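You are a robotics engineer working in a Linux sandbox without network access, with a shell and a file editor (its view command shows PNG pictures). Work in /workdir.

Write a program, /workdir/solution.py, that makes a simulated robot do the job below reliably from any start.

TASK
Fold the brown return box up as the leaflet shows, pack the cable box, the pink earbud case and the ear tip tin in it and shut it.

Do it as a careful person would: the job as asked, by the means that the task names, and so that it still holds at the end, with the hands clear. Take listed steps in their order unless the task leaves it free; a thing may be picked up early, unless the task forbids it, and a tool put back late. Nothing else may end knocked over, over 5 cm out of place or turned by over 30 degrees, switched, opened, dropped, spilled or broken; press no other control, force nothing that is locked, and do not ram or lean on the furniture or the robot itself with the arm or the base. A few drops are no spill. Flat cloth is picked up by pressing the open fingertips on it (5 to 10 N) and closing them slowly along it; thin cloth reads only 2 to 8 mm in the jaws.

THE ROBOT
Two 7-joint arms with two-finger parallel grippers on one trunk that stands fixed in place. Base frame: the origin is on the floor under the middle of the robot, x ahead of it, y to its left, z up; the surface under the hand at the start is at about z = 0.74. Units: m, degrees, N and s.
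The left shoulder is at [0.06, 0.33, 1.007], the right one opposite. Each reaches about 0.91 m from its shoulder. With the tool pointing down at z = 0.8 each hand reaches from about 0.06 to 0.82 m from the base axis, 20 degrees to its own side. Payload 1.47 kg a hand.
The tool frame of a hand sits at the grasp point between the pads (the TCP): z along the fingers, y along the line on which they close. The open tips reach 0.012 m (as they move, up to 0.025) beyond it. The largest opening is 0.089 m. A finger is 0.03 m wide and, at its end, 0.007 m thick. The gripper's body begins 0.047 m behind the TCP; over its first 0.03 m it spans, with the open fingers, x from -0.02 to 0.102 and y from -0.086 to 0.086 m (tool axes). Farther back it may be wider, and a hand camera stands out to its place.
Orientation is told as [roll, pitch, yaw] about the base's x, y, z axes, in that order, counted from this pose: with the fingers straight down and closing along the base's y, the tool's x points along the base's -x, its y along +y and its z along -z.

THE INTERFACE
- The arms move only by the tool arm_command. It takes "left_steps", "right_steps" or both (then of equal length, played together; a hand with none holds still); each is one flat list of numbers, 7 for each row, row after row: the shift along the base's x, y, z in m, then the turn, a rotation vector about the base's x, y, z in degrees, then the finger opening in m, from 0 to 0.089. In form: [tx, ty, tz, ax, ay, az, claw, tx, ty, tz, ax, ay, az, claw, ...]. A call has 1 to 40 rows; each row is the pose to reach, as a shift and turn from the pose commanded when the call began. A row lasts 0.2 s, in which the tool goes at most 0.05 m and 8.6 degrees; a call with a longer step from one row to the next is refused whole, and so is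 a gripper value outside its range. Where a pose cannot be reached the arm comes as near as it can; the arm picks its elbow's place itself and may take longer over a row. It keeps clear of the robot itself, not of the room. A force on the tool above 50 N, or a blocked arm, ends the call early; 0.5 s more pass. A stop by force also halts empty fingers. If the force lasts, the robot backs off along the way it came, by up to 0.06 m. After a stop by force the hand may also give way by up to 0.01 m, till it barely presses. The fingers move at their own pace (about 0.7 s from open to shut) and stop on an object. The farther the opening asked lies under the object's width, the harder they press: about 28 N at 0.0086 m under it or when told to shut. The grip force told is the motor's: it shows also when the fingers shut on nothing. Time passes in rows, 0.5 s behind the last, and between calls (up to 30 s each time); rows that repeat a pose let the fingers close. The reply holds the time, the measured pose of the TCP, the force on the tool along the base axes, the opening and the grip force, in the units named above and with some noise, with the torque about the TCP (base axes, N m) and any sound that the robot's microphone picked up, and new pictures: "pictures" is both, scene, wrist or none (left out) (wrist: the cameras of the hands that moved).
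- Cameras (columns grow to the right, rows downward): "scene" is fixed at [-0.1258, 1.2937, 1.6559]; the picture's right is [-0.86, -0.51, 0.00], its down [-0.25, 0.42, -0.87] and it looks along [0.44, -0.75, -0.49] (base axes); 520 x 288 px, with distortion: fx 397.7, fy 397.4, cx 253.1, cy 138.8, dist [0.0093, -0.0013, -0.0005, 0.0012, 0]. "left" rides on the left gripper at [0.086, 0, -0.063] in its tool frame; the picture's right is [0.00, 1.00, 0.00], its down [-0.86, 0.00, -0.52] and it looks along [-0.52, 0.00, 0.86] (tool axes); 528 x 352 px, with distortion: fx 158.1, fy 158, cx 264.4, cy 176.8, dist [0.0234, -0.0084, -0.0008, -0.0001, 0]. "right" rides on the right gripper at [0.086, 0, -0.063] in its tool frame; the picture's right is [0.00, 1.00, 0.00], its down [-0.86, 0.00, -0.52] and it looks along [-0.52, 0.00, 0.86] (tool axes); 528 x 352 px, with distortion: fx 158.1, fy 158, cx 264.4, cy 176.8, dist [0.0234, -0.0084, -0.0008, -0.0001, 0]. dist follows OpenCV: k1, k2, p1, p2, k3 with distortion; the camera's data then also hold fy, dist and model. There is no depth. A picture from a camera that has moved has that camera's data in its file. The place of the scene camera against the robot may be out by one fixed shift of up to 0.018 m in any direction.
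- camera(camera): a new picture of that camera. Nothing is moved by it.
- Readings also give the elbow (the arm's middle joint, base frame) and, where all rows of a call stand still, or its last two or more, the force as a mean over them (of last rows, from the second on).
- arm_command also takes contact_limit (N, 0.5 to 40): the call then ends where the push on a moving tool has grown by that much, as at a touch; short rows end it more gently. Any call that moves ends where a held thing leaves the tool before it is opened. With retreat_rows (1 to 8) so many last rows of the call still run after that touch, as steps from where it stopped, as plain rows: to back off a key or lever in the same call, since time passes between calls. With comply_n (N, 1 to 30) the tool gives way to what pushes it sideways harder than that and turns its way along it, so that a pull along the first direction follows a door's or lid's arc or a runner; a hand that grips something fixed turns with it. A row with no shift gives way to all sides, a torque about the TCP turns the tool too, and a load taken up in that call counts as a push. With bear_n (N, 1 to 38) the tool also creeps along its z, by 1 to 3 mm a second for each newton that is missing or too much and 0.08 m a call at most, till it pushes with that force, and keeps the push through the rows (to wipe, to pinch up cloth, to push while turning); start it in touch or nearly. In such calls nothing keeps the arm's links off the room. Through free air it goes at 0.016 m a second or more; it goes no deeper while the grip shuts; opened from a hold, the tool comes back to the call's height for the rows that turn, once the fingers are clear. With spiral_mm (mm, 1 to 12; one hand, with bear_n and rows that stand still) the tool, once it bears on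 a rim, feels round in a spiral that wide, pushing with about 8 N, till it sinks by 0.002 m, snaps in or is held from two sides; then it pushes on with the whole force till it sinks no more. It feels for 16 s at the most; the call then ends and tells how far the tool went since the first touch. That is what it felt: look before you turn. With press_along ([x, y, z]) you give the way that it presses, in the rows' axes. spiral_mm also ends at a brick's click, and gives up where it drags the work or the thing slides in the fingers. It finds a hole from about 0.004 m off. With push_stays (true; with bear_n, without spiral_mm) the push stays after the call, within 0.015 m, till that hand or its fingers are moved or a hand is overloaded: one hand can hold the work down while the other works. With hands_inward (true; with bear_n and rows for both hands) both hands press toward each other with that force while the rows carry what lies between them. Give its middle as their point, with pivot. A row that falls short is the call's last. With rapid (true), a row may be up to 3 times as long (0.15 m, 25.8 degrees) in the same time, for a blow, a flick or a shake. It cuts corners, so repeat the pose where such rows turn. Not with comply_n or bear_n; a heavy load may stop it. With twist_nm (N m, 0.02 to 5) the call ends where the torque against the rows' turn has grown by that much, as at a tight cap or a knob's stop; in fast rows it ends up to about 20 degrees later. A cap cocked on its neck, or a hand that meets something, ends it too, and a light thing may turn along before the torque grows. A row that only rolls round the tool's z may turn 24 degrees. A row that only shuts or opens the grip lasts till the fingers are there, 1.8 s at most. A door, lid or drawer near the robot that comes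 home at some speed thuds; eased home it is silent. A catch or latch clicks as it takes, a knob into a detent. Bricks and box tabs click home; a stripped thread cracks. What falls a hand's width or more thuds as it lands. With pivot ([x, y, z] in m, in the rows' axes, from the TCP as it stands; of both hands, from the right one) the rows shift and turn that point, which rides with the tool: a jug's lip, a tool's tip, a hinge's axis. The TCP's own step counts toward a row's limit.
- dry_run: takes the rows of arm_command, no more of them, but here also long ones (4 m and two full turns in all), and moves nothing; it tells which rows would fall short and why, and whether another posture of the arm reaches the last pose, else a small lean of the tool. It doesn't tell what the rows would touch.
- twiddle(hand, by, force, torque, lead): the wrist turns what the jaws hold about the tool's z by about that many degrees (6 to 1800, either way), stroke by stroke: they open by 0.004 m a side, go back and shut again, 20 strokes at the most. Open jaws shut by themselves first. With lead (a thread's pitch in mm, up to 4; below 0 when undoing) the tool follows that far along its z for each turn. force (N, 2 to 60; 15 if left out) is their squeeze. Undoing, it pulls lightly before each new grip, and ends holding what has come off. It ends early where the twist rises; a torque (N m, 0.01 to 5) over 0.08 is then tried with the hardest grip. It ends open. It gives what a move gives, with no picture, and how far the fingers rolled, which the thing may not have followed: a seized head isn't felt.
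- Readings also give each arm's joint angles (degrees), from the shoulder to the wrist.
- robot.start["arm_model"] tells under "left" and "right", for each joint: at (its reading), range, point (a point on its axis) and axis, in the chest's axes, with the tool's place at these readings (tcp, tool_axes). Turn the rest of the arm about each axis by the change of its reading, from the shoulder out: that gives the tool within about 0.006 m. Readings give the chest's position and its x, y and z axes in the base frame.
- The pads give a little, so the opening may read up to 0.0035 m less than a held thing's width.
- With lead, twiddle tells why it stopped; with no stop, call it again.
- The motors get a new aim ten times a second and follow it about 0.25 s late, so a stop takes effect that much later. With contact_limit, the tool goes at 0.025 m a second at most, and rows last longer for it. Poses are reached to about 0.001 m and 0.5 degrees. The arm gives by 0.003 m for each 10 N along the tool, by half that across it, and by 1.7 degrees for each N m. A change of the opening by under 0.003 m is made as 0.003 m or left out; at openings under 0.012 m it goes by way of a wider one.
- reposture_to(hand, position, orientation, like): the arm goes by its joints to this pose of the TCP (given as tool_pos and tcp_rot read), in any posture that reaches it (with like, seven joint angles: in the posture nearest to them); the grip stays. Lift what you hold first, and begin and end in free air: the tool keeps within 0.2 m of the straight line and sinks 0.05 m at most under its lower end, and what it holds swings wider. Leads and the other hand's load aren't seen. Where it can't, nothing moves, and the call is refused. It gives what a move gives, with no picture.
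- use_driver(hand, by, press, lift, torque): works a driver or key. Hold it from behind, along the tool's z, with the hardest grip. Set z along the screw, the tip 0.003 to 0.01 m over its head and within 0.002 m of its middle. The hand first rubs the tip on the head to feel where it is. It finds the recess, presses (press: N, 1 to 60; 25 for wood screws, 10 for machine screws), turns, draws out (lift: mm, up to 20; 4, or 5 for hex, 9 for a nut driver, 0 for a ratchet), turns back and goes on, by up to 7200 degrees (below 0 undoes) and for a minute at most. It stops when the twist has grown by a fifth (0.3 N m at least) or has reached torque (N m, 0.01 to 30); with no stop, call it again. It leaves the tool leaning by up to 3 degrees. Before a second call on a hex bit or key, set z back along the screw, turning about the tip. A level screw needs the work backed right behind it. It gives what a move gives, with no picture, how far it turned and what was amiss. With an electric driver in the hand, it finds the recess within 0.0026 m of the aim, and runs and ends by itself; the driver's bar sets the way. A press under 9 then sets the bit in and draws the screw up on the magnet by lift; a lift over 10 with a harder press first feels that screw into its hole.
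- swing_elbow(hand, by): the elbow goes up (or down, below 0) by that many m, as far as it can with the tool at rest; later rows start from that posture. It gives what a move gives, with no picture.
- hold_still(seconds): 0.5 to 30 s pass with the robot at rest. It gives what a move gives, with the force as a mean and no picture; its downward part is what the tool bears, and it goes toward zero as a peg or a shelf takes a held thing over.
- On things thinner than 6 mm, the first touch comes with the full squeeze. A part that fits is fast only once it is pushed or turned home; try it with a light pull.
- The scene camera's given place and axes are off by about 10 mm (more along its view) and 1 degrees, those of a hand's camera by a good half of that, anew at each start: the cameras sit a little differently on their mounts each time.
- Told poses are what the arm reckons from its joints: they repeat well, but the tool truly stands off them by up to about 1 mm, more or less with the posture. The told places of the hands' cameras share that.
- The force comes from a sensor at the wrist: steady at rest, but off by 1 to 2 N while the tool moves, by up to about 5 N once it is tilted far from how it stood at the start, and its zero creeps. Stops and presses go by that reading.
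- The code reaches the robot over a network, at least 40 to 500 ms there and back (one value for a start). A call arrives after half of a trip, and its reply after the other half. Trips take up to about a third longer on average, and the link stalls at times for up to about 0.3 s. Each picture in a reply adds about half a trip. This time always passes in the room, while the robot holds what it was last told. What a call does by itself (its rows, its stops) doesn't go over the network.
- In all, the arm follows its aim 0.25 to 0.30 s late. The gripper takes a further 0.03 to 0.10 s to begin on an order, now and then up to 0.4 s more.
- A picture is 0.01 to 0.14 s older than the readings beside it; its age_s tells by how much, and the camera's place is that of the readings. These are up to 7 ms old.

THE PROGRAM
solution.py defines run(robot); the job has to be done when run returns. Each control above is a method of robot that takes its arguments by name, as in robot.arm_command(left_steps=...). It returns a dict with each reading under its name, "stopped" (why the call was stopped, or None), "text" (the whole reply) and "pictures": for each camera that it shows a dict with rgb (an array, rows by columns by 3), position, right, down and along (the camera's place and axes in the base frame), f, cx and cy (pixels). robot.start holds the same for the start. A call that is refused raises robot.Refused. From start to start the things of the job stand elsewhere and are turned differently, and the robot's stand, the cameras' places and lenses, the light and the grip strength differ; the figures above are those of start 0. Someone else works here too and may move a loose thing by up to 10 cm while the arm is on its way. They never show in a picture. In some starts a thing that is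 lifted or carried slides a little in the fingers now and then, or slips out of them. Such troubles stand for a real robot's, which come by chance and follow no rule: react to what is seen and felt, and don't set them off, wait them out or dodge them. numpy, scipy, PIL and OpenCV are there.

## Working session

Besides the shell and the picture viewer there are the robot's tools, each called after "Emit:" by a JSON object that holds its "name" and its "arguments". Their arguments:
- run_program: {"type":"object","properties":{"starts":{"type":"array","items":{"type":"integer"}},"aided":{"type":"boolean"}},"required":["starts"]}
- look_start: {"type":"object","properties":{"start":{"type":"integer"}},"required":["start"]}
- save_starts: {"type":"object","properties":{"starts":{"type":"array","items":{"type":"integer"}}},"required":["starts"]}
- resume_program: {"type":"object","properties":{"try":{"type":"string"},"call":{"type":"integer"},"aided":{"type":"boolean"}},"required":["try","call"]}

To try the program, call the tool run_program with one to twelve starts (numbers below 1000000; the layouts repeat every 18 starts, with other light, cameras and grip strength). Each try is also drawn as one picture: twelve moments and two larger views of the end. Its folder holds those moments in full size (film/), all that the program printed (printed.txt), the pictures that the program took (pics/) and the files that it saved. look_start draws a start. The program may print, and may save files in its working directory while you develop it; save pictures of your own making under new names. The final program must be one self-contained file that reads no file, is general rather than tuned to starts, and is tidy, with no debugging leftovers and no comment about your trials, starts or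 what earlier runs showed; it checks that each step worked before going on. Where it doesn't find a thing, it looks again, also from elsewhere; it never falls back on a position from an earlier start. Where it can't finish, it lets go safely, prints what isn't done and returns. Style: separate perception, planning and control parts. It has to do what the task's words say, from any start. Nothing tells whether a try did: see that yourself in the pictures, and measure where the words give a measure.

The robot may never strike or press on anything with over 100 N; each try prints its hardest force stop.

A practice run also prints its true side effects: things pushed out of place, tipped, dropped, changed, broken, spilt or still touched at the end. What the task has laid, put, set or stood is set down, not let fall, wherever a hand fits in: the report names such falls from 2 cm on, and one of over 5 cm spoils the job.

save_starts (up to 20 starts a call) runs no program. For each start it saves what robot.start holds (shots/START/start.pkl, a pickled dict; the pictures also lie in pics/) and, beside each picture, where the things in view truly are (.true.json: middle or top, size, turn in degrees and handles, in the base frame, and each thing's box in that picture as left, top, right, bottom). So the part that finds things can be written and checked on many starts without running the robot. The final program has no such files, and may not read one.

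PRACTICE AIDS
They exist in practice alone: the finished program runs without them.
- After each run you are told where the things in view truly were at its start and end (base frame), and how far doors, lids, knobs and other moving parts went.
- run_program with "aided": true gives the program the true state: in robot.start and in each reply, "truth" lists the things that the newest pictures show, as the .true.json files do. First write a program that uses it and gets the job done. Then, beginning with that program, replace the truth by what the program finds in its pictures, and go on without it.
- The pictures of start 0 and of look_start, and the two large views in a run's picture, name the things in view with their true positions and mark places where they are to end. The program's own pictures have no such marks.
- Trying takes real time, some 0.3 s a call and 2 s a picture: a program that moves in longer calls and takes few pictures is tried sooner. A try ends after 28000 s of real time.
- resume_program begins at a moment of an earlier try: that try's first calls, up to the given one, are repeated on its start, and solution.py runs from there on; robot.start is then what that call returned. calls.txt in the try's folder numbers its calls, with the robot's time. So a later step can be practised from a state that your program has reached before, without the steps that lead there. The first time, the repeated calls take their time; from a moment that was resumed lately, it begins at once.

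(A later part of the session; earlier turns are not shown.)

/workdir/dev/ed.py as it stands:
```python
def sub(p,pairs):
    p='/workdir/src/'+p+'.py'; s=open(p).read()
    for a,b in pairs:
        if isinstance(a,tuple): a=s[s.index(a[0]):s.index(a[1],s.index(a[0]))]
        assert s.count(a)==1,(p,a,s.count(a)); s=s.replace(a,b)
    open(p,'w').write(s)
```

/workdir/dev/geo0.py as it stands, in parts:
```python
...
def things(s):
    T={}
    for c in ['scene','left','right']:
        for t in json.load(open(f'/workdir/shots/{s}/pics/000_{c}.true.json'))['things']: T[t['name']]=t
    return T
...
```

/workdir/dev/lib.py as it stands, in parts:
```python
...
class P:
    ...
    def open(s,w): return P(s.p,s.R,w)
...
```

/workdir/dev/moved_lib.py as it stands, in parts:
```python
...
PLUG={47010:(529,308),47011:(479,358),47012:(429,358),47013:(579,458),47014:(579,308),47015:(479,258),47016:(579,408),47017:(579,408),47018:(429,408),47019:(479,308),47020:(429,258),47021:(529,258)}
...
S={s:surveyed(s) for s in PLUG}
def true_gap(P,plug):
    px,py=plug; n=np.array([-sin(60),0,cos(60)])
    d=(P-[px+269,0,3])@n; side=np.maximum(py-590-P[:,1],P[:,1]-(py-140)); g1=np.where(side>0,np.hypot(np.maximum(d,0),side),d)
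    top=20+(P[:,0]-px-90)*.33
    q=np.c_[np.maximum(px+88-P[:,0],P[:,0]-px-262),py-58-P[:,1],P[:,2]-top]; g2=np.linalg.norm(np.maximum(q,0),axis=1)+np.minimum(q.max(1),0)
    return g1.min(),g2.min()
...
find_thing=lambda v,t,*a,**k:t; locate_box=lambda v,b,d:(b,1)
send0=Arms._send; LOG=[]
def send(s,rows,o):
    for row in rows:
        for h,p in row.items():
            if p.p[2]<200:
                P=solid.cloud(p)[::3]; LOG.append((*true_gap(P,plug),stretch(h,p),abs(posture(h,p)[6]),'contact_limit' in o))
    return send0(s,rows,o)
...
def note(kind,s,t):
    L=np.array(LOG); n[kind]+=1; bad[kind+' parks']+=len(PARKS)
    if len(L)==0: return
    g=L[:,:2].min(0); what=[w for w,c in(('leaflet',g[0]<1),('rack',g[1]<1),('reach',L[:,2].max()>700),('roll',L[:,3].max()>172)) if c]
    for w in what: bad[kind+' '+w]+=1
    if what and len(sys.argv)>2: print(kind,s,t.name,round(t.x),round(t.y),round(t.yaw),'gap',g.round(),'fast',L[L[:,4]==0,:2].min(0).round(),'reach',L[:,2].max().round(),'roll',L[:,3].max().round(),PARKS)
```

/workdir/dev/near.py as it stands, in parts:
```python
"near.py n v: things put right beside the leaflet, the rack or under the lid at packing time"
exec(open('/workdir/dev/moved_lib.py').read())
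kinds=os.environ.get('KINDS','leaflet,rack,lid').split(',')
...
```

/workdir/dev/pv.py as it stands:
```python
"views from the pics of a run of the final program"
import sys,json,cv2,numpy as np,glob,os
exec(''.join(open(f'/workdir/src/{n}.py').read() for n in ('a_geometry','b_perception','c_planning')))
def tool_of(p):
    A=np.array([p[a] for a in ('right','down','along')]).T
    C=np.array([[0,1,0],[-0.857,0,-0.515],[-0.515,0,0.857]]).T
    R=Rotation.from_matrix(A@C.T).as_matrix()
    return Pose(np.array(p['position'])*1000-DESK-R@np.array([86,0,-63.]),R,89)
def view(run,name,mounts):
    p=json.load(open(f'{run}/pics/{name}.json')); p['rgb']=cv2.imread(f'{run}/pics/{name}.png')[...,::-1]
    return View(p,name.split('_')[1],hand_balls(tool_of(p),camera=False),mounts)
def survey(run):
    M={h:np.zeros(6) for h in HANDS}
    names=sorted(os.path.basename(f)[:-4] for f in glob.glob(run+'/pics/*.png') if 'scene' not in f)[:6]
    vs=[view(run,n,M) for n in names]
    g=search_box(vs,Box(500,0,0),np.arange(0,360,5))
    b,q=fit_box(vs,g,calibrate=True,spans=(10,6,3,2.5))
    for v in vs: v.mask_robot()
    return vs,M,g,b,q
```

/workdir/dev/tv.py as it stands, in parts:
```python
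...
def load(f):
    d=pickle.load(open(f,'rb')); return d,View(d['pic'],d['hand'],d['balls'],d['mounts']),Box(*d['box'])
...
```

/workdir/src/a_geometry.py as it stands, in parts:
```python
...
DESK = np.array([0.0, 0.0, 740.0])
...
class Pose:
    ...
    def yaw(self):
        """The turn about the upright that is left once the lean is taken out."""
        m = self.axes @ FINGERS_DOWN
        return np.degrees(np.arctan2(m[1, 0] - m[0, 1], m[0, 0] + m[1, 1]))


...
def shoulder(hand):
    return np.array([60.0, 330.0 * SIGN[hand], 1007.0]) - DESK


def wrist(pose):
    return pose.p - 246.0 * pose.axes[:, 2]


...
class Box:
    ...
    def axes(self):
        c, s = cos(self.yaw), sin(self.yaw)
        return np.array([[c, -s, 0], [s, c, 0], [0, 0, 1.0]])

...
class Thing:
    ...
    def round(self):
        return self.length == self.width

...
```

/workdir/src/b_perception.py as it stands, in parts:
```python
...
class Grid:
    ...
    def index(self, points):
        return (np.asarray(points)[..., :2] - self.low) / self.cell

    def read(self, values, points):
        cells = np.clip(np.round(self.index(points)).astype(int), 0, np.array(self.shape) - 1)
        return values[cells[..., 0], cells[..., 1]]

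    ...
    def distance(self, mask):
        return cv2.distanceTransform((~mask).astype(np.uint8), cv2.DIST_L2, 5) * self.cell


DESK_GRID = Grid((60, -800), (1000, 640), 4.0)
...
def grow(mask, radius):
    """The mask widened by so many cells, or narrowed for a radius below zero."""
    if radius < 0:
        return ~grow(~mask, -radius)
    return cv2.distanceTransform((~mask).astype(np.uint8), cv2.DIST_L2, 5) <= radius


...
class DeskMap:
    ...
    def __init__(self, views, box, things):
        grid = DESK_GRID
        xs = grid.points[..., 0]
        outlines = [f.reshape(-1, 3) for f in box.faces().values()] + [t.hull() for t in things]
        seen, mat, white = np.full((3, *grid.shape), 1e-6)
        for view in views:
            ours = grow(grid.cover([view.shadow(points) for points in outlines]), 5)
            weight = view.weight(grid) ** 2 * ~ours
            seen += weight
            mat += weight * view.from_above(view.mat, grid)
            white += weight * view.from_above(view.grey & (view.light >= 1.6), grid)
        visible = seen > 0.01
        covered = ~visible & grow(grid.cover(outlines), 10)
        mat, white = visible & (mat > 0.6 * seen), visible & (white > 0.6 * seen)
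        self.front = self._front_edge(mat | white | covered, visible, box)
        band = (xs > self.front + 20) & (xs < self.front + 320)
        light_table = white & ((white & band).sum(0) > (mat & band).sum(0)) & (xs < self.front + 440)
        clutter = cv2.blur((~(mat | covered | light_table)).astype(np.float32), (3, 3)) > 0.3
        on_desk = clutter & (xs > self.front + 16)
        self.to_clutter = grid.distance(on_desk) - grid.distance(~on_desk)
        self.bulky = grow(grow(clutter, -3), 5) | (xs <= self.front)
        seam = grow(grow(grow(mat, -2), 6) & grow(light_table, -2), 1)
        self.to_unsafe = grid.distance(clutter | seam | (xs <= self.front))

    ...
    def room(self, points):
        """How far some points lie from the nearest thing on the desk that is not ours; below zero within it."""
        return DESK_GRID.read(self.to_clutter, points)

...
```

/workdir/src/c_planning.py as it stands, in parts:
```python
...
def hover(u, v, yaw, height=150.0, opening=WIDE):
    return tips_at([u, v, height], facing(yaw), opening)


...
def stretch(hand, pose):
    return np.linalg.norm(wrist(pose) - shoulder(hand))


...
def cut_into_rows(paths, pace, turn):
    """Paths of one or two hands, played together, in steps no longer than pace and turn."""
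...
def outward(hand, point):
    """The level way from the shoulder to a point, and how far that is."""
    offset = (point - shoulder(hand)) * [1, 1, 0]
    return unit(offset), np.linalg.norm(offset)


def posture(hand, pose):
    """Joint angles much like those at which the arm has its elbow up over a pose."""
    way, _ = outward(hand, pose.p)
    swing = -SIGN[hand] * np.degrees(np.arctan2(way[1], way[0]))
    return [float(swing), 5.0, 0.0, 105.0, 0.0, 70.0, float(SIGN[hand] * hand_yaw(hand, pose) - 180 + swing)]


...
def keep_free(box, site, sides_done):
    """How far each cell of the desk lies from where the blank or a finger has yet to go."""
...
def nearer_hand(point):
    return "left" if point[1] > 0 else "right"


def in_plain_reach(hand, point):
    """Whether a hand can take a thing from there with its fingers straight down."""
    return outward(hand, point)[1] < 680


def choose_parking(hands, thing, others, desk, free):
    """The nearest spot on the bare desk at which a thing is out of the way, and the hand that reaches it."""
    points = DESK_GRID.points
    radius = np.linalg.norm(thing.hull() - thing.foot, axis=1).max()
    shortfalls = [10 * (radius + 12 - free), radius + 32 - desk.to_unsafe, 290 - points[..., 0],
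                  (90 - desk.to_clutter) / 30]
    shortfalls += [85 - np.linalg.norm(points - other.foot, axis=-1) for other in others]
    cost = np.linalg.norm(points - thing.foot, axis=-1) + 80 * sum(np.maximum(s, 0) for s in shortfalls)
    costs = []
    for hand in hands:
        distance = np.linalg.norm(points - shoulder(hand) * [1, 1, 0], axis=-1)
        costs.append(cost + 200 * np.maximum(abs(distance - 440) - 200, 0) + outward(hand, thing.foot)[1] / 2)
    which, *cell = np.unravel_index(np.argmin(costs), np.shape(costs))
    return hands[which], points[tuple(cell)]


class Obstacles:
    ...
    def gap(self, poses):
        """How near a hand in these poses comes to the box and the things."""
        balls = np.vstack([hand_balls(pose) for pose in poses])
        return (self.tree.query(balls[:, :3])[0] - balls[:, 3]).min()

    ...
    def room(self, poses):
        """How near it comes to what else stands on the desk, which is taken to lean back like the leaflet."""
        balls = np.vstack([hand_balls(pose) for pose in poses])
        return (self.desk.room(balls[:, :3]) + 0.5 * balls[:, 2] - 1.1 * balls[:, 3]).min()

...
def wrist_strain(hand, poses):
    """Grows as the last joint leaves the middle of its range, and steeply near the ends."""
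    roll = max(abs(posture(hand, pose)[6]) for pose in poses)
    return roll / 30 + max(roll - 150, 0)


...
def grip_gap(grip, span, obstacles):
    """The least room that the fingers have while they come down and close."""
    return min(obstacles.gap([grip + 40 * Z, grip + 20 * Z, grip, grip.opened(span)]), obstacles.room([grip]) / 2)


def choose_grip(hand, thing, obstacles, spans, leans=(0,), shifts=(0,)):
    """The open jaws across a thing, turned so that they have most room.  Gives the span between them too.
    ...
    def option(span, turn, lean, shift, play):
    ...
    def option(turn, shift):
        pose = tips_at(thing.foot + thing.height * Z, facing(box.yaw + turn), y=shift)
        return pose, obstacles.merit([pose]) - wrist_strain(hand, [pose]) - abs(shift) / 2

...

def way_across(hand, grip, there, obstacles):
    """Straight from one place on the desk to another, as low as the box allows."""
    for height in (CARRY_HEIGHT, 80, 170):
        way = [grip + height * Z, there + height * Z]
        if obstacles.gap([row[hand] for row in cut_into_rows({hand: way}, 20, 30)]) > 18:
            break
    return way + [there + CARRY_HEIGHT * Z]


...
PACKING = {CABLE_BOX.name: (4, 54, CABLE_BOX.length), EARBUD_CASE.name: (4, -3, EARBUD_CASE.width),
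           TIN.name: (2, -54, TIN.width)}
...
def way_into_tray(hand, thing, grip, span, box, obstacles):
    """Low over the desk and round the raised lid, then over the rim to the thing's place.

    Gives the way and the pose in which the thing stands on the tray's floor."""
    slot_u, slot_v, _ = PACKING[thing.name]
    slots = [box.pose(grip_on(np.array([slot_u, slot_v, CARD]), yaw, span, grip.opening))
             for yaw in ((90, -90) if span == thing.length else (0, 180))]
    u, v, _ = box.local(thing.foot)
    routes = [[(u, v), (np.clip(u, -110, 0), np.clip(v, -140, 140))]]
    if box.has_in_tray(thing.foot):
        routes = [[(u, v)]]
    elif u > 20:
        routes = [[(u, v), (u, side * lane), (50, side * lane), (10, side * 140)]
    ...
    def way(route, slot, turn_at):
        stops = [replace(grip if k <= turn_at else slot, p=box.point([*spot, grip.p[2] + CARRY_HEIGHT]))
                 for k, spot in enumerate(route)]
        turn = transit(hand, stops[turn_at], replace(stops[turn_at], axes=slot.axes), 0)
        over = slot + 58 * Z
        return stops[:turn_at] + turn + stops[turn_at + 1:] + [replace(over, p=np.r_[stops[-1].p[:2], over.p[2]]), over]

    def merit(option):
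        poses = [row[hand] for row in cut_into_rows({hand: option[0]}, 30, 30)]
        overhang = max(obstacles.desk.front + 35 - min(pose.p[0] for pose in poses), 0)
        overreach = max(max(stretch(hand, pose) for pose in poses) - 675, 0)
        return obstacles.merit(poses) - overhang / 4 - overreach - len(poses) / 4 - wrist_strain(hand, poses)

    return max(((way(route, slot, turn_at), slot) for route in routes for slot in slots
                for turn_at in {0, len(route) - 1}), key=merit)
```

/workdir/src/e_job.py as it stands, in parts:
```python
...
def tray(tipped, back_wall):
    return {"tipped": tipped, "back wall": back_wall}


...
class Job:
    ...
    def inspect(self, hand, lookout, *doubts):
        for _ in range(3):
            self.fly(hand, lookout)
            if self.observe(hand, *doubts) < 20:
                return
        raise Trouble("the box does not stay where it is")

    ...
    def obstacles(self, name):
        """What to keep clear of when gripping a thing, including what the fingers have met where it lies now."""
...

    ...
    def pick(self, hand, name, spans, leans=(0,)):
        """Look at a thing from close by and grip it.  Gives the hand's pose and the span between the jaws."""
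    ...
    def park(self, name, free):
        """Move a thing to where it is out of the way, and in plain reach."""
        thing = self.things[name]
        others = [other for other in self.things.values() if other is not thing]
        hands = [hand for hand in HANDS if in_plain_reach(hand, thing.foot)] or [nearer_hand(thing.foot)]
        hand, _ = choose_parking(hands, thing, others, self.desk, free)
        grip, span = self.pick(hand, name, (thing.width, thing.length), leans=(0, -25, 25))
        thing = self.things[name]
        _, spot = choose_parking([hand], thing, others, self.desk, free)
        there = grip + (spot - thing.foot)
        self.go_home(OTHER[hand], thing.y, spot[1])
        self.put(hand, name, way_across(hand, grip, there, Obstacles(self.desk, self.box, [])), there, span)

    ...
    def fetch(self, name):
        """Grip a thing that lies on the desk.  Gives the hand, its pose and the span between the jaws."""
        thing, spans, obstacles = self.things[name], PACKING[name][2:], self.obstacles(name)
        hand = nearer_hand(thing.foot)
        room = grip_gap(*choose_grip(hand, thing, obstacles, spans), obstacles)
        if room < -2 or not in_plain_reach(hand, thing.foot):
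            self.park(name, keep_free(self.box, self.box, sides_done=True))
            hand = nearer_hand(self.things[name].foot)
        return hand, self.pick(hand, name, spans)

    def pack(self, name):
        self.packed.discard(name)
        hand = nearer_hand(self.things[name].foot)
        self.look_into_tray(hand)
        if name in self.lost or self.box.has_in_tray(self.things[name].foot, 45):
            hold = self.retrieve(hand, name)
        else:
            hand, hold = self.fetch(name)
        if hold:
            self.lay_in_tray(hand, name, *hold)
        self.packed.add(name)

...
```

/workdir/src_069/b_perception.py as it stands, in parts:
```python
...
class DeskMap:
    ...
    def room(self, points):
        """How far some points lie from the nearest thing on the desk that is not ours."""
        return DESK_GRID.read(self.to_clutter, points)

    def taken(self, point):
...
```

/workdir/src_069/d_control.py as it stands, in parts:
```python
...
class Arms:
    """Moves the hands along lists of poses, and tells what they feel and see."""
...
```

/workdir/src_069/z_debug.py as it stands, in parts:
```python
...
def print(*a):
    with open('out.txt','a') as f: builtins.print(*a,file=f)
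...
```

```bash
cd /workdir && python3 - <<'EOF'
import pickle,numpy as np
s=pickle.load(open('shots/12/start.pkl','rb')); m=s['arm_model']['right']
J=m['joints'] if isinstance(m,dict) and 'joints' in m else m
print([ (j['range']) for j in (J if isinstance(J,list) else J.values()) if isinstance(j,dict) and 'range' in j])
EOF
sed -n 1,30p dev/kin.py | cut -c1-200; grep -n "def shoulder" -A8 src/a_geometry.py
python3 - <<'EOF'
exec(open('/workdir/dev/ed.py').read())
s=open('/workdir/dev/moved_lib.py').read()
s=s.replace("top=20+(P[:,0]-px-90)*.33","top=22+(P[:,0]-px-90)*.2").replace("px+88-P[:,0],P[:,0]-px-262),py-58-P[:,1]","px+92-P[:,0],P[:,0]-px-270),py-48-P[:,1]")
s=s.replace("'contact_limit' in o))","'contact_limit' in o)); WHO.append((next(f.function for f in inspect.stack(0)[1:] if f.function not in ('move','go','send','travel')),h[0],p.p.round().tolist(),round(p.yaw()),round(np.degrees(np.arccos(min(1,-p.axes[2,2]))))))")
s=s.replace("send0=Arms._send; LOG=[]","import inspect\nsend0=Arms._send; LOG=[]; WHO=[]")
s=s.replace("L[:,3].max().round(),PARKS)","L[:,3].max().round(),len(PARKS),WHO[len(WHO)-len(L):][{'leaflet':L[:,0].argmin(),'rack':L[:,1].argmin(),'reach':L[:,2].argmax(),'roll':L[:,3].argmax()}[what[0]]])")
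s=s.replace("'fast',L[L[:,4]==0,:2].min(0).round(),","")
open('/workdir/dev/moved_lib.py','w').write(s)
EOF
```

```text
[]
import numpy as np, pickle
from scipy.spatial.transform import Rotation as Rot
def skew(a): return np.array([[0,-a[2],a[1]],[a[2],0,-a[0]],[-a[1],a[0],0]])
def logR(R):
    v=np.array([R[2,1]-R[1,2],R[0,2]-R[2,0],R[1,0]-R[0,1]])/2; s=np.linalg.norm(v); c=(np.trace(R)-1)/2
    if s<1e-6: return v if c>0 else Rot.from_matrix(R).as_rotvec()
    return v/s*np.arctan2(s,c)
class Arm:
    def __init__(s,m,chest=(0,0,1.007)):
        s.q0=np.radians(m['at']); s.lim=np.radians(m['range']); s.pt=np.array(m['point'])+chest
        s.ax=np.array(m['axis']); s.ax/=np.linalg.norm(s.ax,axis=1)[:,None]
        s.tcp=np.array(m['tcp'])+chest; s.Rt=Rot.from_matrix(np.array(m['tool_axes']).T).as_matrix()
        s.K=[skew(a) for a in s.ax]; s.K2=[k@k for k in s.K]
    def fk(s,q):
        R=np.eye(3); t=np.zeros(3); P=np.empty((7,3)); A=np.empty((7,3)); d=q-s.q0
        for i in range(7):
            P[i]=R@s.pt[i]+t; A[i]=R@s.ax[i]
            R=R@(np.eye(3)+np.sin(d[i])*s.K[i]+(1-np.cos(d[i]))*s.K2[i]); t=P[i]-R@s.pt[i]
        return R@s.tcp+t,R@s.Rt,P,A
    def ik(s,p,R,q,pull=None,it=60,gain=0.15):
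        q=q.copy()
        for k in range(it):
            pp,RR,P,A=s.fk(q); e=np.r_[p-pp,0.3*logR(R@RR.T)]
            J=np.vstack([np.cross(A,pp-P).T,0.3*A.T]); Ji=J.T@np.linalg.inv(J@J.T+1e-5*np.eye(6))
            dq=Ji@e
            if pull is not None and k<it-6: dq+=(np.eye(7)-Ji@J)@(gain*pull(q,P,A))
            elif np.linalg.norm(e)<1e-5: break
            q=np.clip(q+dq*min(1,0.35/max(np.abs(dq).max(),1e-9)),s.lim[:,0],s.lim[:,1])
        pp,RR,P,A=s.fk(q)
        return q,np.linalg.norm(np.r_[p-pp,0.3*logR(R@RR.T)])
111:def shoulder(hand):
112-    return np.array([60.0, 330.0 * SIGN[hand], 1007.0]) - DESK
113-
114-
115-def wrist(pose):
116-    return pose.p - 246.0 * pose.axes[:, 2]
117-
118-
119-def hand_balls(pose, camera=True):
```

```bash
cd /workdir && python3 - <<'EOF'
import pickle,numpy as np,sys
sys.path.insert(0,'dev'); from kin import *
exec(''.join(open(f'/workdir/src/{n}.py').read() for n in ('a_geometry','b_perception','c_planning')))
s=pickle.load(open('shots/12/start.pkl','rb')); m=s['arm_model']['right']; print(m['range'])
A=Arm(m)
for y in (-330,0):
  for x in range(700,860,15):
    p=hover(x,y,180,6); q,e=A.ik((p.p+DESK)/1000,p.axes,np.radians(posture('right',p)),it=200)
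    p2=hover(x,y,180,150); q2,e2=A.ik((p2.p+DESK)/1000,p2.axes,np.radians(posture('right',p2)),it=200)
    if e<.03: print(x,y,round(stretch('right',p)),round(e*1000,1),'|',round(stretch('right',p2)),round(e2*1000,1))
EOF
python3 - <<'EOF'
exec(open('/workdir/dev/ed.py').read())
sub('c_planning',[('''def choose_parking(hands, thing, others, desk, free):
    """The nearest spot on the bare desk at which a thing is out of the way, and the hand that reaches it."""
''','''def choose_parking(hands, thing, others, desk, free, to_wrist=Z):
    """The nearest spot on the bare desk at which a thing is out of the way, and the hand that reaches it."""
'''),
('''        distance = np.linalg.norm(points - shoulder(hand) * [1, 1, 0], axis=-1)
''','''        distance = np.linalg.norm((points + to_wrist - shoulder(hand))[..., :2], axis=-1)
'''),
('''    Gives the way and the pose in which the thing stands on the tray's floor."""
''','''    Gives the way and the pose in which the thing stands on the tray's floor."""
'''),
('''def way_across(hand, grip, there, obstacles):
''','''def along(hand, way):
    """Poses close together all along a way."""
    return [row[hand] for row in cut_into_rows({hand: way}, 25, 30)]


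def way_across(hand, grip, there, obstacles):
'''),
('''        if obstacles.gap([row[hand] for row in cut_into_rows({hand: way}, 20, 30)]) > 18:
''','''        if obstacles.gap(along(hand, way)) > 18:
''')])
EOF
```

```text
[[-175.0, 175.0], [-116.0, 118.0], [-175.0, 175.0], [-3.0, 181.0], [-175.0, 175.0], [-95.0, 178.0], [-175.0, 175.0]]
700 -330 640 0.0 | 655 0.0
715 -330 655 0.0 | 670 0.0
730 -330 670 0.0 | 685 0.0
745 -330 685 0.0 | 699 0.0
760 -330 700 0.0 | 714 0.0
775 -330 715 0.0 | 729 5.7
790 -330 730 12.0 | 743 20.5
805 -330 745 24.7 | 758 34.8
700 0 720 0.0 | 734 11.1
715 0 733 16.2 | 747 23.8
730 0 747 26.4 | 760 36.6
```

```bash
cd /workdir && python3 - <<'EOF'
exec(open('/workdir/dev/ed.py').read())
sub('c_planning',[('''        poses = [row[hand] for row in cut_into_rows({hand: option[0]}, 30, 30)]
''','''        poses = along(hand, option[0])
'''),
('''cut_into_rows({hand: way}, 25, 30)''','''cut_into_rows({hand: way}, 30, 30)'''),
('''                for turn_at in {0, len(route) - 1}), key=merit)
''','''                for turn_at in {0, len(route) - 1}), key=merit)


def lies_handy(hand, thing, box, obstacles):
    """Whether a hand has the room and the reach to take a thing from where it lies straight into the tray."""
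    grip, span = choose_grip(hand, thing, obstacles, PACKING[thing.name][2:])
    poses = along(hand, [grip] + way_into_tray(hand, thing, grip, span, box, obstacles)[0])
    return (in_plain_reach(hand, thing.foot) and grip_gap(grip, span, obstacles) > -2
            and obstacles.room(poses) > -8 and wrist_strain(hand, poses) < 25)
''')])
sub('e_job',[('''        _, spot = choose_parking([hand], thing, others, self.desk, free)
''','''        _, spot = choose_parking([hand], thing, others, self.desk, free, wrist(grip) - thing.foot)
'''),
(('''        thing, spans, obstacles = self.things[name], PACKING[name][2:], self.obstacles(name)
''','''    def pack(self, name):'''),'''        hand = nearer_hand(self.things[name].foot)
        if not lies_handy(hand, self.things[name], self.box, self.obstacles(name)):
            self.park(name, keep_free(self.box, self.box, sides_done=True))
            hand = nearer_hand(self.things[name].foot)
        return hand, self.pick(hand, name, PACKING[name][2:])

''')])
EOF
(HALF=0 python3 dev/near.py 6 v > /tmp/n0.txt 2>&1 & HALF=1 python3 dev/near.py 6 v > /tmp/n1.txt 2>&1; wait); cat /tmp/n0.txt /tmp/n1.txt | sed 's/470[0-9][0-9] [0-9.]* -*[0-9]*; //g'
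```

```text
leaflet 47010 cable box 756 -66 176 gap [ 22. 151.] reach 718.0 roll 69.0 1 ('sight_closely', 'r', [728.0, -124.0, 183.0], -94, 0)
leaflet 47010 ear tip tin 733 -9 51 gap [ 18. 162.] reach 766.0 roll 42.0 1 ('sight_closely', 'r', [736.0, -8.0, 184.0], -129, 0)
leaflet 47010 cable box 751 -180 206 gap [ 22. 187.] reach 705.0 roll 95.0 1 ('sight_closely', 'r', [728.0, -172.0, 183.0], 116, 0)
leaflet 47010 earbud case 747 -29 192 gap [  2. 152.] reach 714.0 roll 59.0 1 ('sight_closely', 'r', [724.0, -124.0, 184.0], -168, 0)
leaflet 47010 ear tip tin 731 8 57 gap [ 31. 166.] reach 766.0 roll 127.0 1 ('sight_closely', 'l', [736.0, 8.0, 184.0], 27, 0)
rack 47010 cable box 757 190 158 gap [13. 12.] reach 716.0 roll 99.0 1 ('sight_closely', 'l', [740.0, 176.0, 183.0], 68, 0)
rack 47010 cable box 735 191 299 gap [31. 31.] reach 708.0 roll 62.0 1 ('sight_closely', 'l', [735.0, 191.0, 184.0], 119, 0)
leaflet 47012 cable box 660 156 262 gap [-32.  80.] reach 645.0 roll 35.0 0 ('close_on', 'l', [660.0, 156.0, 27.0], 172, 0)
leaflet 47012 earbud case 651 55 101 gap [-0. 29.] reach 671.0 roll 159.0 1 ('close_on', 'l', [660.0, 224.0, 29.0], 101, 0)
leaflet 47014 cable box 779 2 253 gap [ 15. 137.] reach 770.0 roll 33.0 1 ('sight_closely', 'l', [756.0, 44.0, 183.0], 163, 0)
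leaflet 47014 earbud case 798 45 328 gap [ 22. 118.] reach 768.0 roll 66.0 1 ('sight_closely', 'l', [760.0, 60.0, 184.0], 148, 0)
leaflet 47014 ear tip tin 785 137 108 gap [28. 52.] reach 746.0 roll 38.0 1 ('sight_closely', 'l', [764.0, 144.0, 184.0], 138, 0)
leaflet 47014 cable box 787 84 276 gap [ 11. 101.] reach 758.0 roll 33.0 1 ('sight_closely', 'l', [760.0, 88.0, 183.0], -174, 0)
leaflet 47014 earbud case 798 -17 237 gap [ 17. 157.] reach 742.0 roll 60.0 1 ('sight_closely', 'r', [748.0, -104.0, 184.0], -123, 0)
leaflet 47014 ear tip tin 779 -87 106 gap [ 31. 170.] reach 762.0 roll 41.0 1 ('sight_closely', 'r', [764.0, -88.0, 184.0], -134, 0)
rack 47014 cable box 744 192 147 gap [46. 13.] reach 732.0 roll 75.0 1 ('sight_closely', 'l', [752.0, 156.0, 183.0], -123, 0)
rack 47014 earbud case 768 193 310 gap [35. 10.] reach 744.0 roll 72.0 1 ('sight_closely', 'l', [764.0, 152.0, 184.0], 130, 0)
leaflet 47016 cable box 787 9 119 gap [ 26. 113.] reach 726.0 roll 50.0 1 ('sight_closely', 'l', [748.0, 164.0, 183.0], -151, 0)
leaflet 47016 earbud case 782 -192 261 gap [ 38. 246.] reach 737.0 roll 69.0 1 ('sight_closely', 'r', [764.0, -184.0, 184.0], -99, 0)
leaflet 47016 ear tip tin 788 -27 14 gap [ 36. 263.] reach 770.0 roll 41.0 1 ('sight_closely', 'r', [756.0, -44.0, 184.0], -136, 0)
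leaflet 47016 cable box 787 -124 42 gap [ 31. 277.] reach 751.0 roll 78.0 1 ('sight_closely', 'r', [764.0, -124.0, 183.0], 132, 0)
leaflet 47016 earbud case 798 230 252 gap [29. 31.] reach 732.0 roll 124.0 1 ('sight_closely', 'l', [768.0, 240.0, 184.0], -108, 0)
leaflet 47016 ear tip tin 778 -131 237 gap [ 16. 277.] reach 749.0 roll 41.0 1 ('sight_closely', 'r', [764.0, -132.0, 184.0], -153, 0)
leaflet 47018 ear tip tin 661 -210 4 gap [-25. 193.] reach 661.0 roll 44.0 0 ('squeeze', 'r', [661.0, -210.0, 29.0], -176, 0)
rack 47018 earbud case 663 292 126 gap [-3. 24.] reach 626.0 roll 86.0 0 ('close_on', 'l', [663.0, 292.0, 29.0], 126, 0)
rack 47018 earbud case 502 327 154 gap [114.  -2.] reach 562.0 roll 66.0 0 ('close_on', 'l', [502.0, 327.0, 29.0], 154, 0)
lid 47018 cable box 370 -169 186 gap [ 80. 193.] reach 612.0 roll 195.0 1 ('put', 'r', [377.0, -379.0, 76.0], 6, 25)
leaflet 47020 earbud case 667 -227 97 gap [ -2. 123.] reach 659.0 roll 87.0 0 ('close_on', 'r', [667.0, -227.0, 29.0], -83, 0)
{'leaflet': 36, 'rack': 36, 'lid': 36} {'leaflet parks': 23, 'leaflet reach': 17, 'rack parks': 7, 'rack reach': 4, 'lid parks': 32, 'leaflet leaflet': 4, 'rack leaflet': 1, 'rack rack': 1, 'lid roll': 1}
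leaflet 47011 earbud case 703 128 310 gap [  1. 127.] reach 694.0 roll 71.0 0 ('close_on', 'l', [703.0, 128.0, 29.0], 130, 0)
leaflet 47013 cable box 797 12 25 gap [ 32. 223.] reach 744.0 roll 50.0 1 ('sight_closely', 'l', [787.0, 7.0, 184.0], -155, 25)
leaflet 47013 earbud case 780 148 322 gap [ 23. 174.] reach 745.0 roll 72.0 1 ('sight_closely', 'l', [764.0, 148.0, 184.0], 142, 0)
leaflet 47013 ear tip tin 778 -108 179 gap [ 27. 288.] reach 746.0 roll 41.0 1 ('sight_closely', 'r', [752.0, -104.0, 184.0], -151, 0)
leaflet 47013 cable box 795 -161 19 gap [ 44. 288.] reach 737.0 roll 101.0 1 ('sight_closely', 'r', [752.0, -136.0, 183.0], 109, 0)
leaflet 47013 earbud case 797 327 199 gap [11. 39.] reach 734.0 roll 72.0 1 ('sight_closely', 'l', [776.0, 312.0, 184.0], -161, 0)
leaflet 47013 ear tip tin 782 233 275 gap [18. 98.] reach 733.0 roll 53.0 1 ('sight_closely', 'l', [768.0, 232.0, 184.0], -145, 0)
rack 47013 cable box 789 342 4 gap [24. 22.] reach 734.0 roll 85.0 1 ('sight_closely', 'l', [776.0, 312.0, 183.0], 94, 0)
rack 47015 earbud case 593 165 311 gap [108.  -1.] reach 598.0 roll 122.0 1 ('close_on', 'l', [593.0, 165.0, 37.0], 41, 0)
leaflet 47017 cable box 794 -63 137 gap [ 21. 260.] reach 756.0 roll 37.0 1 ('sight_closely', 'r', [756.0, -84.0, 183.0], -133, 0)
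leaflet 47017 earbud case 798 37 104 gap [ 34. 203.] reach 748.0 roll 68.0 1 ('sight_closely', 'l', [752.0, 96.0, 184.0], 104, 0)
leaflet 47017 ear tip tin 792 121 154 gap [ 19. 169.] reach 751.0 roll 38.0 1 ('sight_closely', 'l', [760.0, 112.0, 184.0], 154, 0)
leaflet 47017 cable box 790 24 25 gap [ 38. 173.] reach 739.0 roll 50.0 1 ('sight_closely', 'l', [756.0, 140.0, 183.0], 115, 0)
leaflet 47017 earbud case 799 220 251 gap [27. 36.] reach 725.0 roll 124.0 1 ('sight_closely', 'l', [760.0, 232.0, 184.0], -109, 0)
leaflet 47017 ear tip tin 796 -103 221 gap [ 37. 267.] reach 751.0 roll 41.0 1 ('sight_closely', 'r', [752.0, -88.0, 184.0], -139, 0)
rack 47017 cable box 797 299 181 gap [35. 12.] reach 727.0 roll 83.0 1 ('sight_closely', 'l', [764.0, 252.0, 183.0], 91, 0)
rack 47017 cable box 660 316 73 gap [104.  -1.] reach 628.0 roll 33.0 0 ('close_on', 'l', [660.0, 316.0, 32.0], 163, 0)
rack 47017 ear tip tin 749 300 206 gap [31. 31.] reach 703.0 roll 64.0 1 ('sight_closely', 'l', [740.0, 256.0, 184.0], 176, 0)
leaflet 47019 earbud case 680 -221 194 gap [ -2. 147.] reach 683.0 roll 59.0 0 ('close_on', 'r', [680.0, -221.0, 29.0], -166, 0)
lid 47019 ear tip tin 571 -165 318 gap [ -0. 194.] reach 683.0 roll 72.0 1 ('<lambda>', 'r', [680.0, -228.0, 29.0], -162, 0)
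leaflet 47021 cable box 728 -237 297 gap [ -1. 155.] reach 694.0 roll 36.0 0 ('close_on', 'r', [728.0, -237.0, 27.0], -153, 0)
leaflet 47021 earbud case 768 -160 81 gap [ 15. 124.] reach 704.0 roll 67.0 1 ('sight_closely', 'r', [724.0, -160.0, 184.0], -99, 0)
leaflet 47021 ear tip tin 751 -2 317 gap [ 33. 144.] reach 768.0 roll 150.0 1 ('sight_closely', 'r', [736.0, -4.0, 184.0], -13, 0)
{'leaflet': 36, 'rack': 36, 'lid': 36} {'leaflet parks': 22, 'leaflet leaflet': 3, 'rack parks': 8, 'lid parks': 30, 'leaflet reach': 14, 'rack reach': 3, 'rack rack': 2, 'lid leaflet': 1}
```

```bash
cd /workdir && python3 - <<'EOF'
exec(open('/workdir/dev/ed.py').read())
sub('c_planning',[('''        distance = np.linalg.norm((points + to_wrist - shoulder(hand))[..., :2], axis=-1)
        costs.append(cost + 200 * np.maximum(abs(distance - 440) - 200, 0) + outward(hand, thing.foot)[1] / 2)
''','''        distances = [np.linalg.norm((spots - shoulder(hand))[..., :2], axis=-1) for spots in (points, points + to_wrist)]
        strain = np.maximum(abs(np.array(distances) - 440) - 200, 0).max(0)
        costs.append(cost + 200 * strain + outward(hand, thing.foot)[1] / 2)
''')])
EOF
cat > dev/t72.py <<'EOF'
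exec(open('/workdir/dev/moved_lib.py').read())
T=[]
for s,(b,_,D) in S.items():
    px,py=PLUG[s]; im=np.zeros((*DESK_GRID.shape,3),np.uint8); im[...]=np.clip(128+D.to_clutter*1.5,0,255)[...,None]; im[D.to_clutter<0,0]=200
    P=DESK_GRID.index([(1000,py-590),(px+269,py-590),(px+269,py-140),(1000,py-140)])[:,::-1].astype(np.int32); cv2.polylines(im,[P],False,(0,0,255))
    im=np.ascontiguousarray(im[::-1,::-1]); cv2.putText(im,str(s),(3,225),0,.5,(0,0,255)); T.append(im)
cv2.imwrite('v/f.png',np.vstack([np.hstack(T[i:i+4]) for i in (0,4,8)]))
EOF
python3 dev/t72.py
```

```text
(no output)
```

View /workdir/v/f.png

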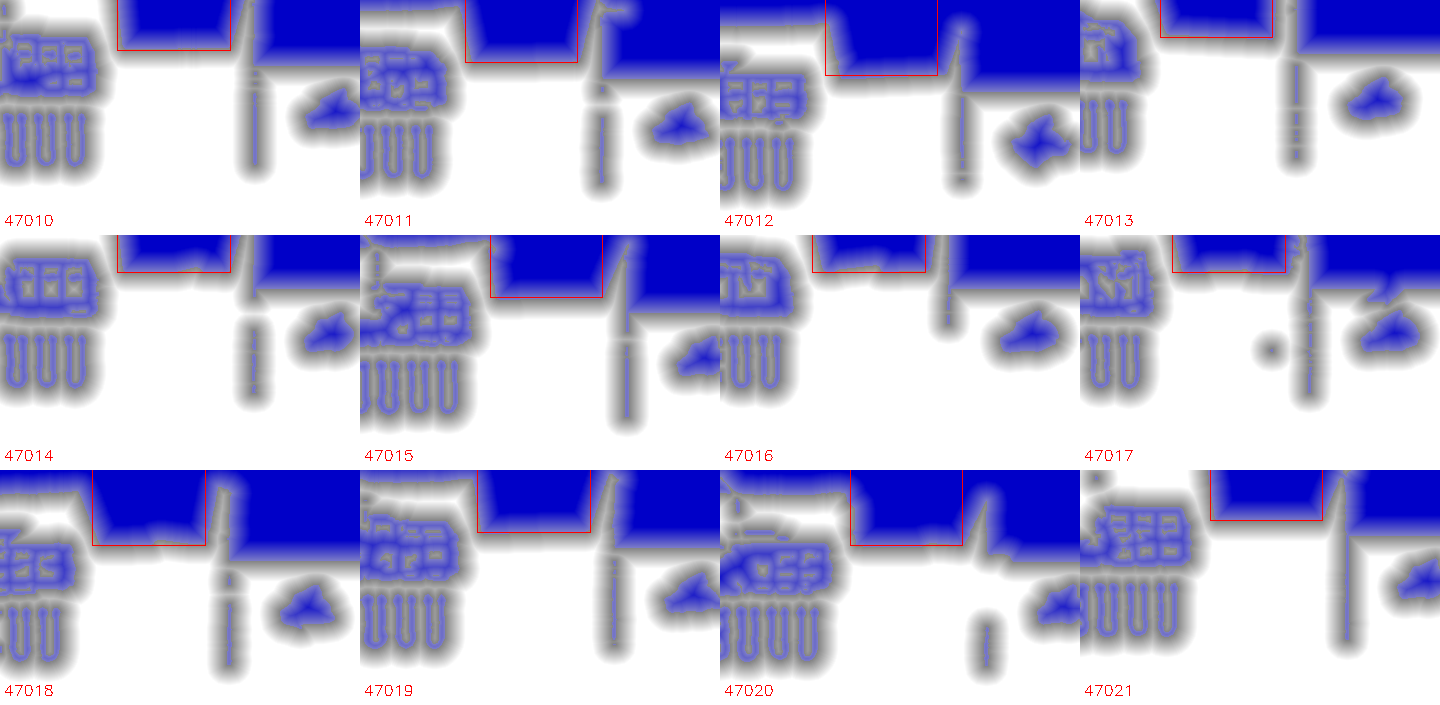

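```bash
cd /workdir && python3 - <<'EOF'
exec(open('/workdir/dev/ed.py').read())
sub('b_perception',[('''        on_desk = clutter & (xs > self.front + 16)
        self.to_clutter = grid.distance(on_desk) - grid.distance(~on_desk)
''','''        tall = np.logical_and.accumulate(grow(grow(clutter, 3), -3)[::-1])[::-1]
        behind_foot = cv2.dilate(grid.cell * tall.cumsum(0), np.ones((1, 9)))
        self.to_clutter = np.where(behind_foot, -behind_foot, grid.distance(clutter & (xs > self.front + 16)))
'''),('''"""How far some points lie from the nearest thing on the desk that is not ours; below zero within it."""''',
'''"""How far some points lie from the nearest thing on the desk that is not ours.

        Below zero: how far behind the foot of something tall, which hides the rest of the desk."""''')])
sub('c_planning',[('''"""How near it comes to what else stands on the desk, which is taken to lean back like the leaflet."""''','''"""How near it comes to what else stands on the desk; what is tall leans back like the leaflet."""''')])
EOF
python3 dev/t72.py
(HALF=0 python3 dev/near.py 6 v > /tmp/n0.txt 2>&1 & HALF=1 python3 dev/near.py 6 v > /tmp/n1.txt 2>&1; wait); cat /tmp/n0.txt /tmp/n1.txt | grep -o '470[0-9][0-9] [0-9.]* -*[0-9]*; ' | tr '\n' ' '; cat /tmp/n0.txt /tmp/n1.txt | sed 's/470[0-9][0-9] [0-9.]* -*[0-9]*; //g' | grep -v 'reach 7[01]'
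```

```text
47010 505 25;  47012 475 25;  47014 513.0 25;  47016 513.0 25;  47018 480 25;  47020 475 0;  47011 505 25;  47013 513.0 25;  47015 505 -5;  47017 513.0 25;  47019 505 25;  47021 505 10;  leaflet 47012 cable box 660 156 262 gap [-33.  24.] reach 634.0 roll 35.0 1 ('close_on', 'l', [664.0, 224.0, 27.0], 172, 0)
leaflet 47012 earbud case 651 55 101 gap [-0. 29.] reach 671.0 roll 159.0 1 ('close_on', 'l', [660.0, 224.0, 29.0], 101, 0)
leaflet 47014 earbud case 798 -17 237 gap [ 17. 208.] reach 724.0 roll 57.0 1 ('sight_closely', 'r', [793.0, -25.0, 184.0], -123, 25)
rack 47014 cable box 713 222 269 gap [ 61. -13.] reach 682.0 roll 33.0 0 ('close_on', 'l', [713.0, 222.0, 27.0], 179, 0)
leaflet 47016 cable box 787 9 119 gap [27. 59.] reach 722.0 roll 55.0 1 ('sight_closely', 'l', [782.0, 18.0, 184.0], 119, 25)
rack 47018 earbud case 502 327 154 gap [114.  -2.] reach 562.0 roll 66.0 0 ('close_on', 'l', [502.0, 327.0, 29.0], 154, 0)
lid 47018 cable box 370 -169 186 gap [ 80. 193.] reach 612.0 roll 195.0 1 ('put', 'r', [377.0, -379.0, 76.0], 6, 25)
leaflet 47020 earbud case 667 -227 97 gap [ -2. 123.] reach 659.0 roll 87.0 0 ('close_on', 'r', [667.0, -227.0, 29.0], -83, 0)
rack 47020 cable box 614 166 316 gap [25. -3.] reach 600.0 roll 67.0 0 ('close_on', 'l', [614.0, 166.0, 42.0], -134, 0)
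{'leaflet': 36, 'rack': 36, 'lid': 36} {'leaflet parks': 24, 'rack parks': 5, 'rack reach': 1, 'lid parks': 32, 'leaflet leaflet': 3, 'leaflet reach': 2, 'rack rack': 3, 'lid roll': 1}
leaflet 47011 earbud case 703 128 310 gap [  1. 127.] reach 694.0 roll 71.0 0 ('close_on', 'l', [703.0, 128.0, 29.0], 130, 0)
leaflet 47013 cable box 797 12 25 gap [ 32. 131.] reach 744.0 roll 57.0 1 ('sight_closely', 'l', [787.0, 7.0, 184.0], -155, 25)
leaflet 47017 cable box 790 24 25 gap [38. 87.] reach 733.0 roll 57.0 1 ('sight_closely', 'l', [781.0, 20.0, 184.0], -155, 25)
rack 47017 cable box 660 316 73 gap [104.  -1.] reach 628.0 roll 33.0 0 ('close_on', 'l', [660.0, 316.0, 32.0], 163, 0)
leaflet 47019 earbud case 680 -221 194 gap [ -2. 147.] reach 683.0 roll 59.0 0 ('close_on', 'r', [680.0, -221.0, 29.0], -166, 0)
lid 47019 ear tip tin 571 -165 318 gap [ -0. 194.] reach 683.0 roll 72.0 1 ('<lambda>', 'r', [680.0, -228.0, 29.0], -162, 0)
leaflet 47021 cable box 728 -237 297 gap [ -1. 155.] reach 694.0 roll 36.0 0 ('close_on', 'r', [728.0, -237.0, 27.0], -153, 0)
rack 47021 earbud case 643 170 346 gap [78. -4.] reach 626.0 roll 70.0 0 ('close_on', 'l', [643.0, 170.0, 34.0], 166, 0)
{'leaflet': 36, 'rack': 36, 'lid': 36} {'leaflet parks': 22, 'leaflet leaflet': 3, 'rack parks': 6, 'lid parks': 30, 'leaflet reach': 3, 'rack rack': 2, 'lid leaflet': 1}
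```

```bash
cd /workdir; sed -n 1,117p src/z_debug.py | cut -c1-190 | sed -n '1,200p' | grep -n "pickle\|state\|HOOK\|def run\|FIRST\|LAST" ; cat build.py; sed -n '/^def run/,$p' src/z_debug.py | cut -c1-200
```

```text
4:import builtins, inspect, pickle, os, time, traceback
31:def run(robot):
33:    st=None; FIRST=0
36:            s=pickle.load(open(f,'rb')); return round(sum(np.linalg.norm(s['aim'][h][0]-(np.array(robot.start[h+'_tool_pos'])*1000-DESK)) for h in HANDS)/3+abs(s.get('t',robot.start['time_s'
37:        f=min(glob.glob('/workdir/runs/*/state_[0-9][0-9].pkl'),key=dist); st=pickle.load(open(f,'rb')); FIRST=int(f[-6:-4]); print('resumed',f[14:],dist(f)[0])
42:        job.arms.mounts.update(st['mounts']); job.arms.aim={h:Pose(*v) for h,v in st['aim'].items()}; job.arms.adrift=st['adrift']; job.packed=st.get('packed',set()); job.crosswise=FIRST>3
43:    def state():
79:        v=look0(self,hand,picture); pickle.dump(dict(pic={**picture,'rgb':np.asarray(picture['rgb'])},hand=hand,balls=v.balls,mounts=self.mounts,box=job.box and (job.box.x,job.box.y,job.box.
107:    if 'HOOK' in globals(): HOOK(job,spy,J,robot)
110:            if i<FIRST: continue
111:            if i>LAST: break
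113:            if job.box: pickle.dump(state(),open(f'state_{i:02d}.pkl','wb'))
116:        if job.box: pickle.dump(state(),open(f'state_end.pkl','wb'))
"build.py final | build.py [last=99 tries=4 pics=a,b fine=who]   (a resumed run finds its state file by itself)"
import sys
src=''.join(open(f'/workdir/src/{n}.py').read() for n in ('a_geometry','b_perception','c_planning','d_control','e_job'))
if sys.argv[1:]!=['final']:
    o=dict(a.split('=') for a in sys.argv[1:]); L=lambda k:[p for p in o.get(k,'').split(',') if p]
    src+=open('/workdir/src/z_debug.py').read()+f"\nLAST={o.get('last',99)}; TRIES={o.get('tries',4)}; PICS={L('pics')}; FINE={L('fine')}\n"
    if 'hook' in o: src+=open(o['hook']).read()
open('/workdir/solution.py','w').write(src); compile(src,'solution.py','exec')
def run(robot):
    import glob
    st=None; FIRST=0
    if robot.start['time_s']>1:
        def dist(f):
            s=pickle.load(open(f,'rb')); return round(sum(np.linalg.norm(s['aim'][h][0]-(np.array(robot.start[h+'_tool_pos'])*1000-DESK)) for h in HANDS)/3+abs(s.get('t',robot.start['time_s']+1)-robot
        f=min(glob.glob('/workdir/runs/*/state_[0-9][0-9].pkl'),key=dist); st=pickle.load(open(f,'rb')); FIRST=int(f[-6:-4]); print('resumed',f[14:],dist(f)[0])
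    spy=Spy(robot,st['call'] if st else 0); job=Job(spy); J={'step':''}
    if st:
        job.box=Box(*st['box']); job.site=Box(*st['site']); job.free=st['free']; job.holding=st['holding']
        job.desk=DeskMap.__new__(DeskMap); job.desk.__dict__.update(st['desk']); job.desk.bulky=grow(grow(job.desk.to_clutter==0,-3),5); job.things={k:Thing(*v) for k,v in st['things'].items()}
        job.arms.mounts.update(st['mounts']); job.arms.aim={h:Pose(*v) for h,v in st['aim'].items()}; job.arms.adrift=st['adrift']; job.packed=st.get('packed',set()); job.crosswise=FIRST>3
    def state():
        t=lambda o:tuple(getattr(o,k) for k in o.__dataclass_fields__)
        return dict(box=t(job.box),site=t(job.site),free=job.free,holding=job.holding,desk=job.desk.__dict__,things={k:t(v) for k,v in job.things.items()},mounts=job.arms.mounts,aim={h:t(v) for h,v in
    L0=Job.__init__.__code__.co_firstlineno-41
    def who():
        for f in inspect.stack(0)[2:]:
            if f.function not in ('go','go_both','move','_send','send','squeeze','fly','go_home','<genexpr>'): return f'{f.function}:{f.lineno-L0}' if f.lineno>L0 else f.function
    send0=Arms._send
    def send(self,rows,options):
        w=who()
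        if any(k in w for k in FINE) and len(rows)>3 and 'bear_n' not in options:
            for k in range(0,len(rows),3):
                stopped=send1(self,rows[k:k+3],options,w,True)
                if stopped: break
            return stopped
        return send1(self,rows,options,w)
    def send1(self,rows,options,w,fine=False):
        spy.pics=any(k in J['step'] for k in PICS) and not w.startswith('travel')
        stopped=send0(self,rows,options); o=''; B=job.box.axes if job.box else np.eye(3)
        for h,g in rows[-1].items():
            p=self.pose(h); e=(p.p-g.p)@B; F=self.force(h)@B; x=''
            if fine: x+=f' at{fm(job.box.local(p.p+p.axes[:,2]*finger_reach(p.opening)))}'
            if abs(e).max()>1.9: x+=f' e{fm(e)}'
            if abs(F).max()>3.4: x+=f' F{fm(F)}'
            if abs(p.opening-g.opening)>1.9: x+=f' w{p.opening:.1f}'
            j=self.reply[h+'_joint angles']
            if max(abs(j[2]),abs(j[4]))>100 or abs(j[0])>130 or abs(j[6])>165: x+=f' J{fm(j)}'
            if x: o+=' '+h[0].upper()+x
        ex=[l[:150] for l in self.reply['text'].split('\n') if re.search('heard|out of reach|stopped in',l) and 'as much as was asked' not in l]
        a=spy.angles() if spy.pics else ''
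        if not ex and not a and (w.startswith('set_down') or w.startswith('feel_') or w.startswith('carry_box') and 'F(' not in o and 'e(' not in o): return stopped
        if o or ex or a or stopped: print(f'  #{spy.n} {w}{o}', a, *ex, 'touch' if stopped and not ex else '')
        return stopped
    Arms._send=send
    look0=Arms.view; views=[]
    def view(self,hand,picture):
        v=look0(self,hand,picture); pickle.dump(dict(pic={**picture,'rgb':np.asarray(picture['rgb'])},hand=hand,balls=v.balls,mounts=self.mounts,box=job.box and (job.box.x,job.box.y,job.box.yaw,job.bo
    Arms.view=view
    loc0=locate_box
    def loc(view,box,doubts,**k):
        b,q=loc0(view,box,doubts,**k); L=sorted({n for c in doubts for n in c[0]})
        print(f'  #{spy.n} see {view.hand[0].upper()} q{q:.2f} mv{box.offset(b):.1f}{spy.err(b)}',' '.join(f'{SHORT[n].lower()}={b.fold(n):.0f}' for n in L),'|',spy.angles()); return b,q
    globals()['locate_box']=loc
    find0=find_thing
    def find(views,thing,*a,**k):
        f=find0(views,thing,*a,**k); t=spy.truth.get(TT[thing.name]); w=[x.function for x in inspect.stack(0)[1:4] if x.function not in('sight','<dictcomp>','<listcomp>')][0]
        if w!='note_things' or (f and np.linalg.norm(f.foot-thing.foot)>12):
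            print(f'  #{spy.n} {w} {thing.name}',f and fm([f.x,f.y,f.yaw]),('err'+fm([f.x-t['centre'][0]*1000,f.y-t['centre'][1]*1000,wrap(f.yaw-t['yaw'],0,180)*(not f.round)])) if f and t else '')
        return f
    globals()['find_thing']=find
    for nm in ('feel_desk','set_down','feel_top'):
        def mk(f0,nm=nm):
            def f(self,*a,**k): r=f0(self,*a,**k); print(f'  #{spy.n} {nm} {r:.1f}'); return r
            return f
        setattr(Arms,nm,mk(getattr(Arms,nm)))
    uw0=Arms.unwind
    def uw(self,h,p):
        j=self.reply[h+'_joint angles']; t=spy.t; uw0(self,h,p)
        if job.box: print(f'  #{spy.n} unwind {h} {fm(j)} -> {fm(self.reply[h+"_joint angles"])} {spy.t-t:.0f}s')
    Arms.unwind=uw
    sc0=View.stray_card
    def sc(self,b): r=sc0(self,b); print(f'  stray {r:.3f}'); return r
    View.stray_card=sc
    steps=job.steps(); c0=time.process_time()
    if 'HOOK' in globals(): HOOK(job,spy,J,robot)
    try:
        for i,(name,step) in enumerate(steps):
            if i<FIRST: continue
            if i>LAST: break
            J['step']=name; print(f'[{i}] {name} call {spy.n} t={spy.t:.0f} cpu={time.process_time()-c0:.0f}', job.box and fm([job.box.x,job.box.y,job.box.yaw]),*[fm(job.arms.reply[h+'_joint angles'][
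            if job.box: pickle.dump(state(),open(f'state_{i:02d}.pkl','wb'))
            if not job.attempt(name,step,TRIES): print('FAILED',name); break
        else: job.withdraw(); print(f'DONE t={spy.t:.0f}'); spy.camera(camera='scene'); print(spy.angles())
        if job.box: pickle.dump(state(),open(f'state_end.pkl','wb'))
    except Exception: print(traceback.format_exc())
```

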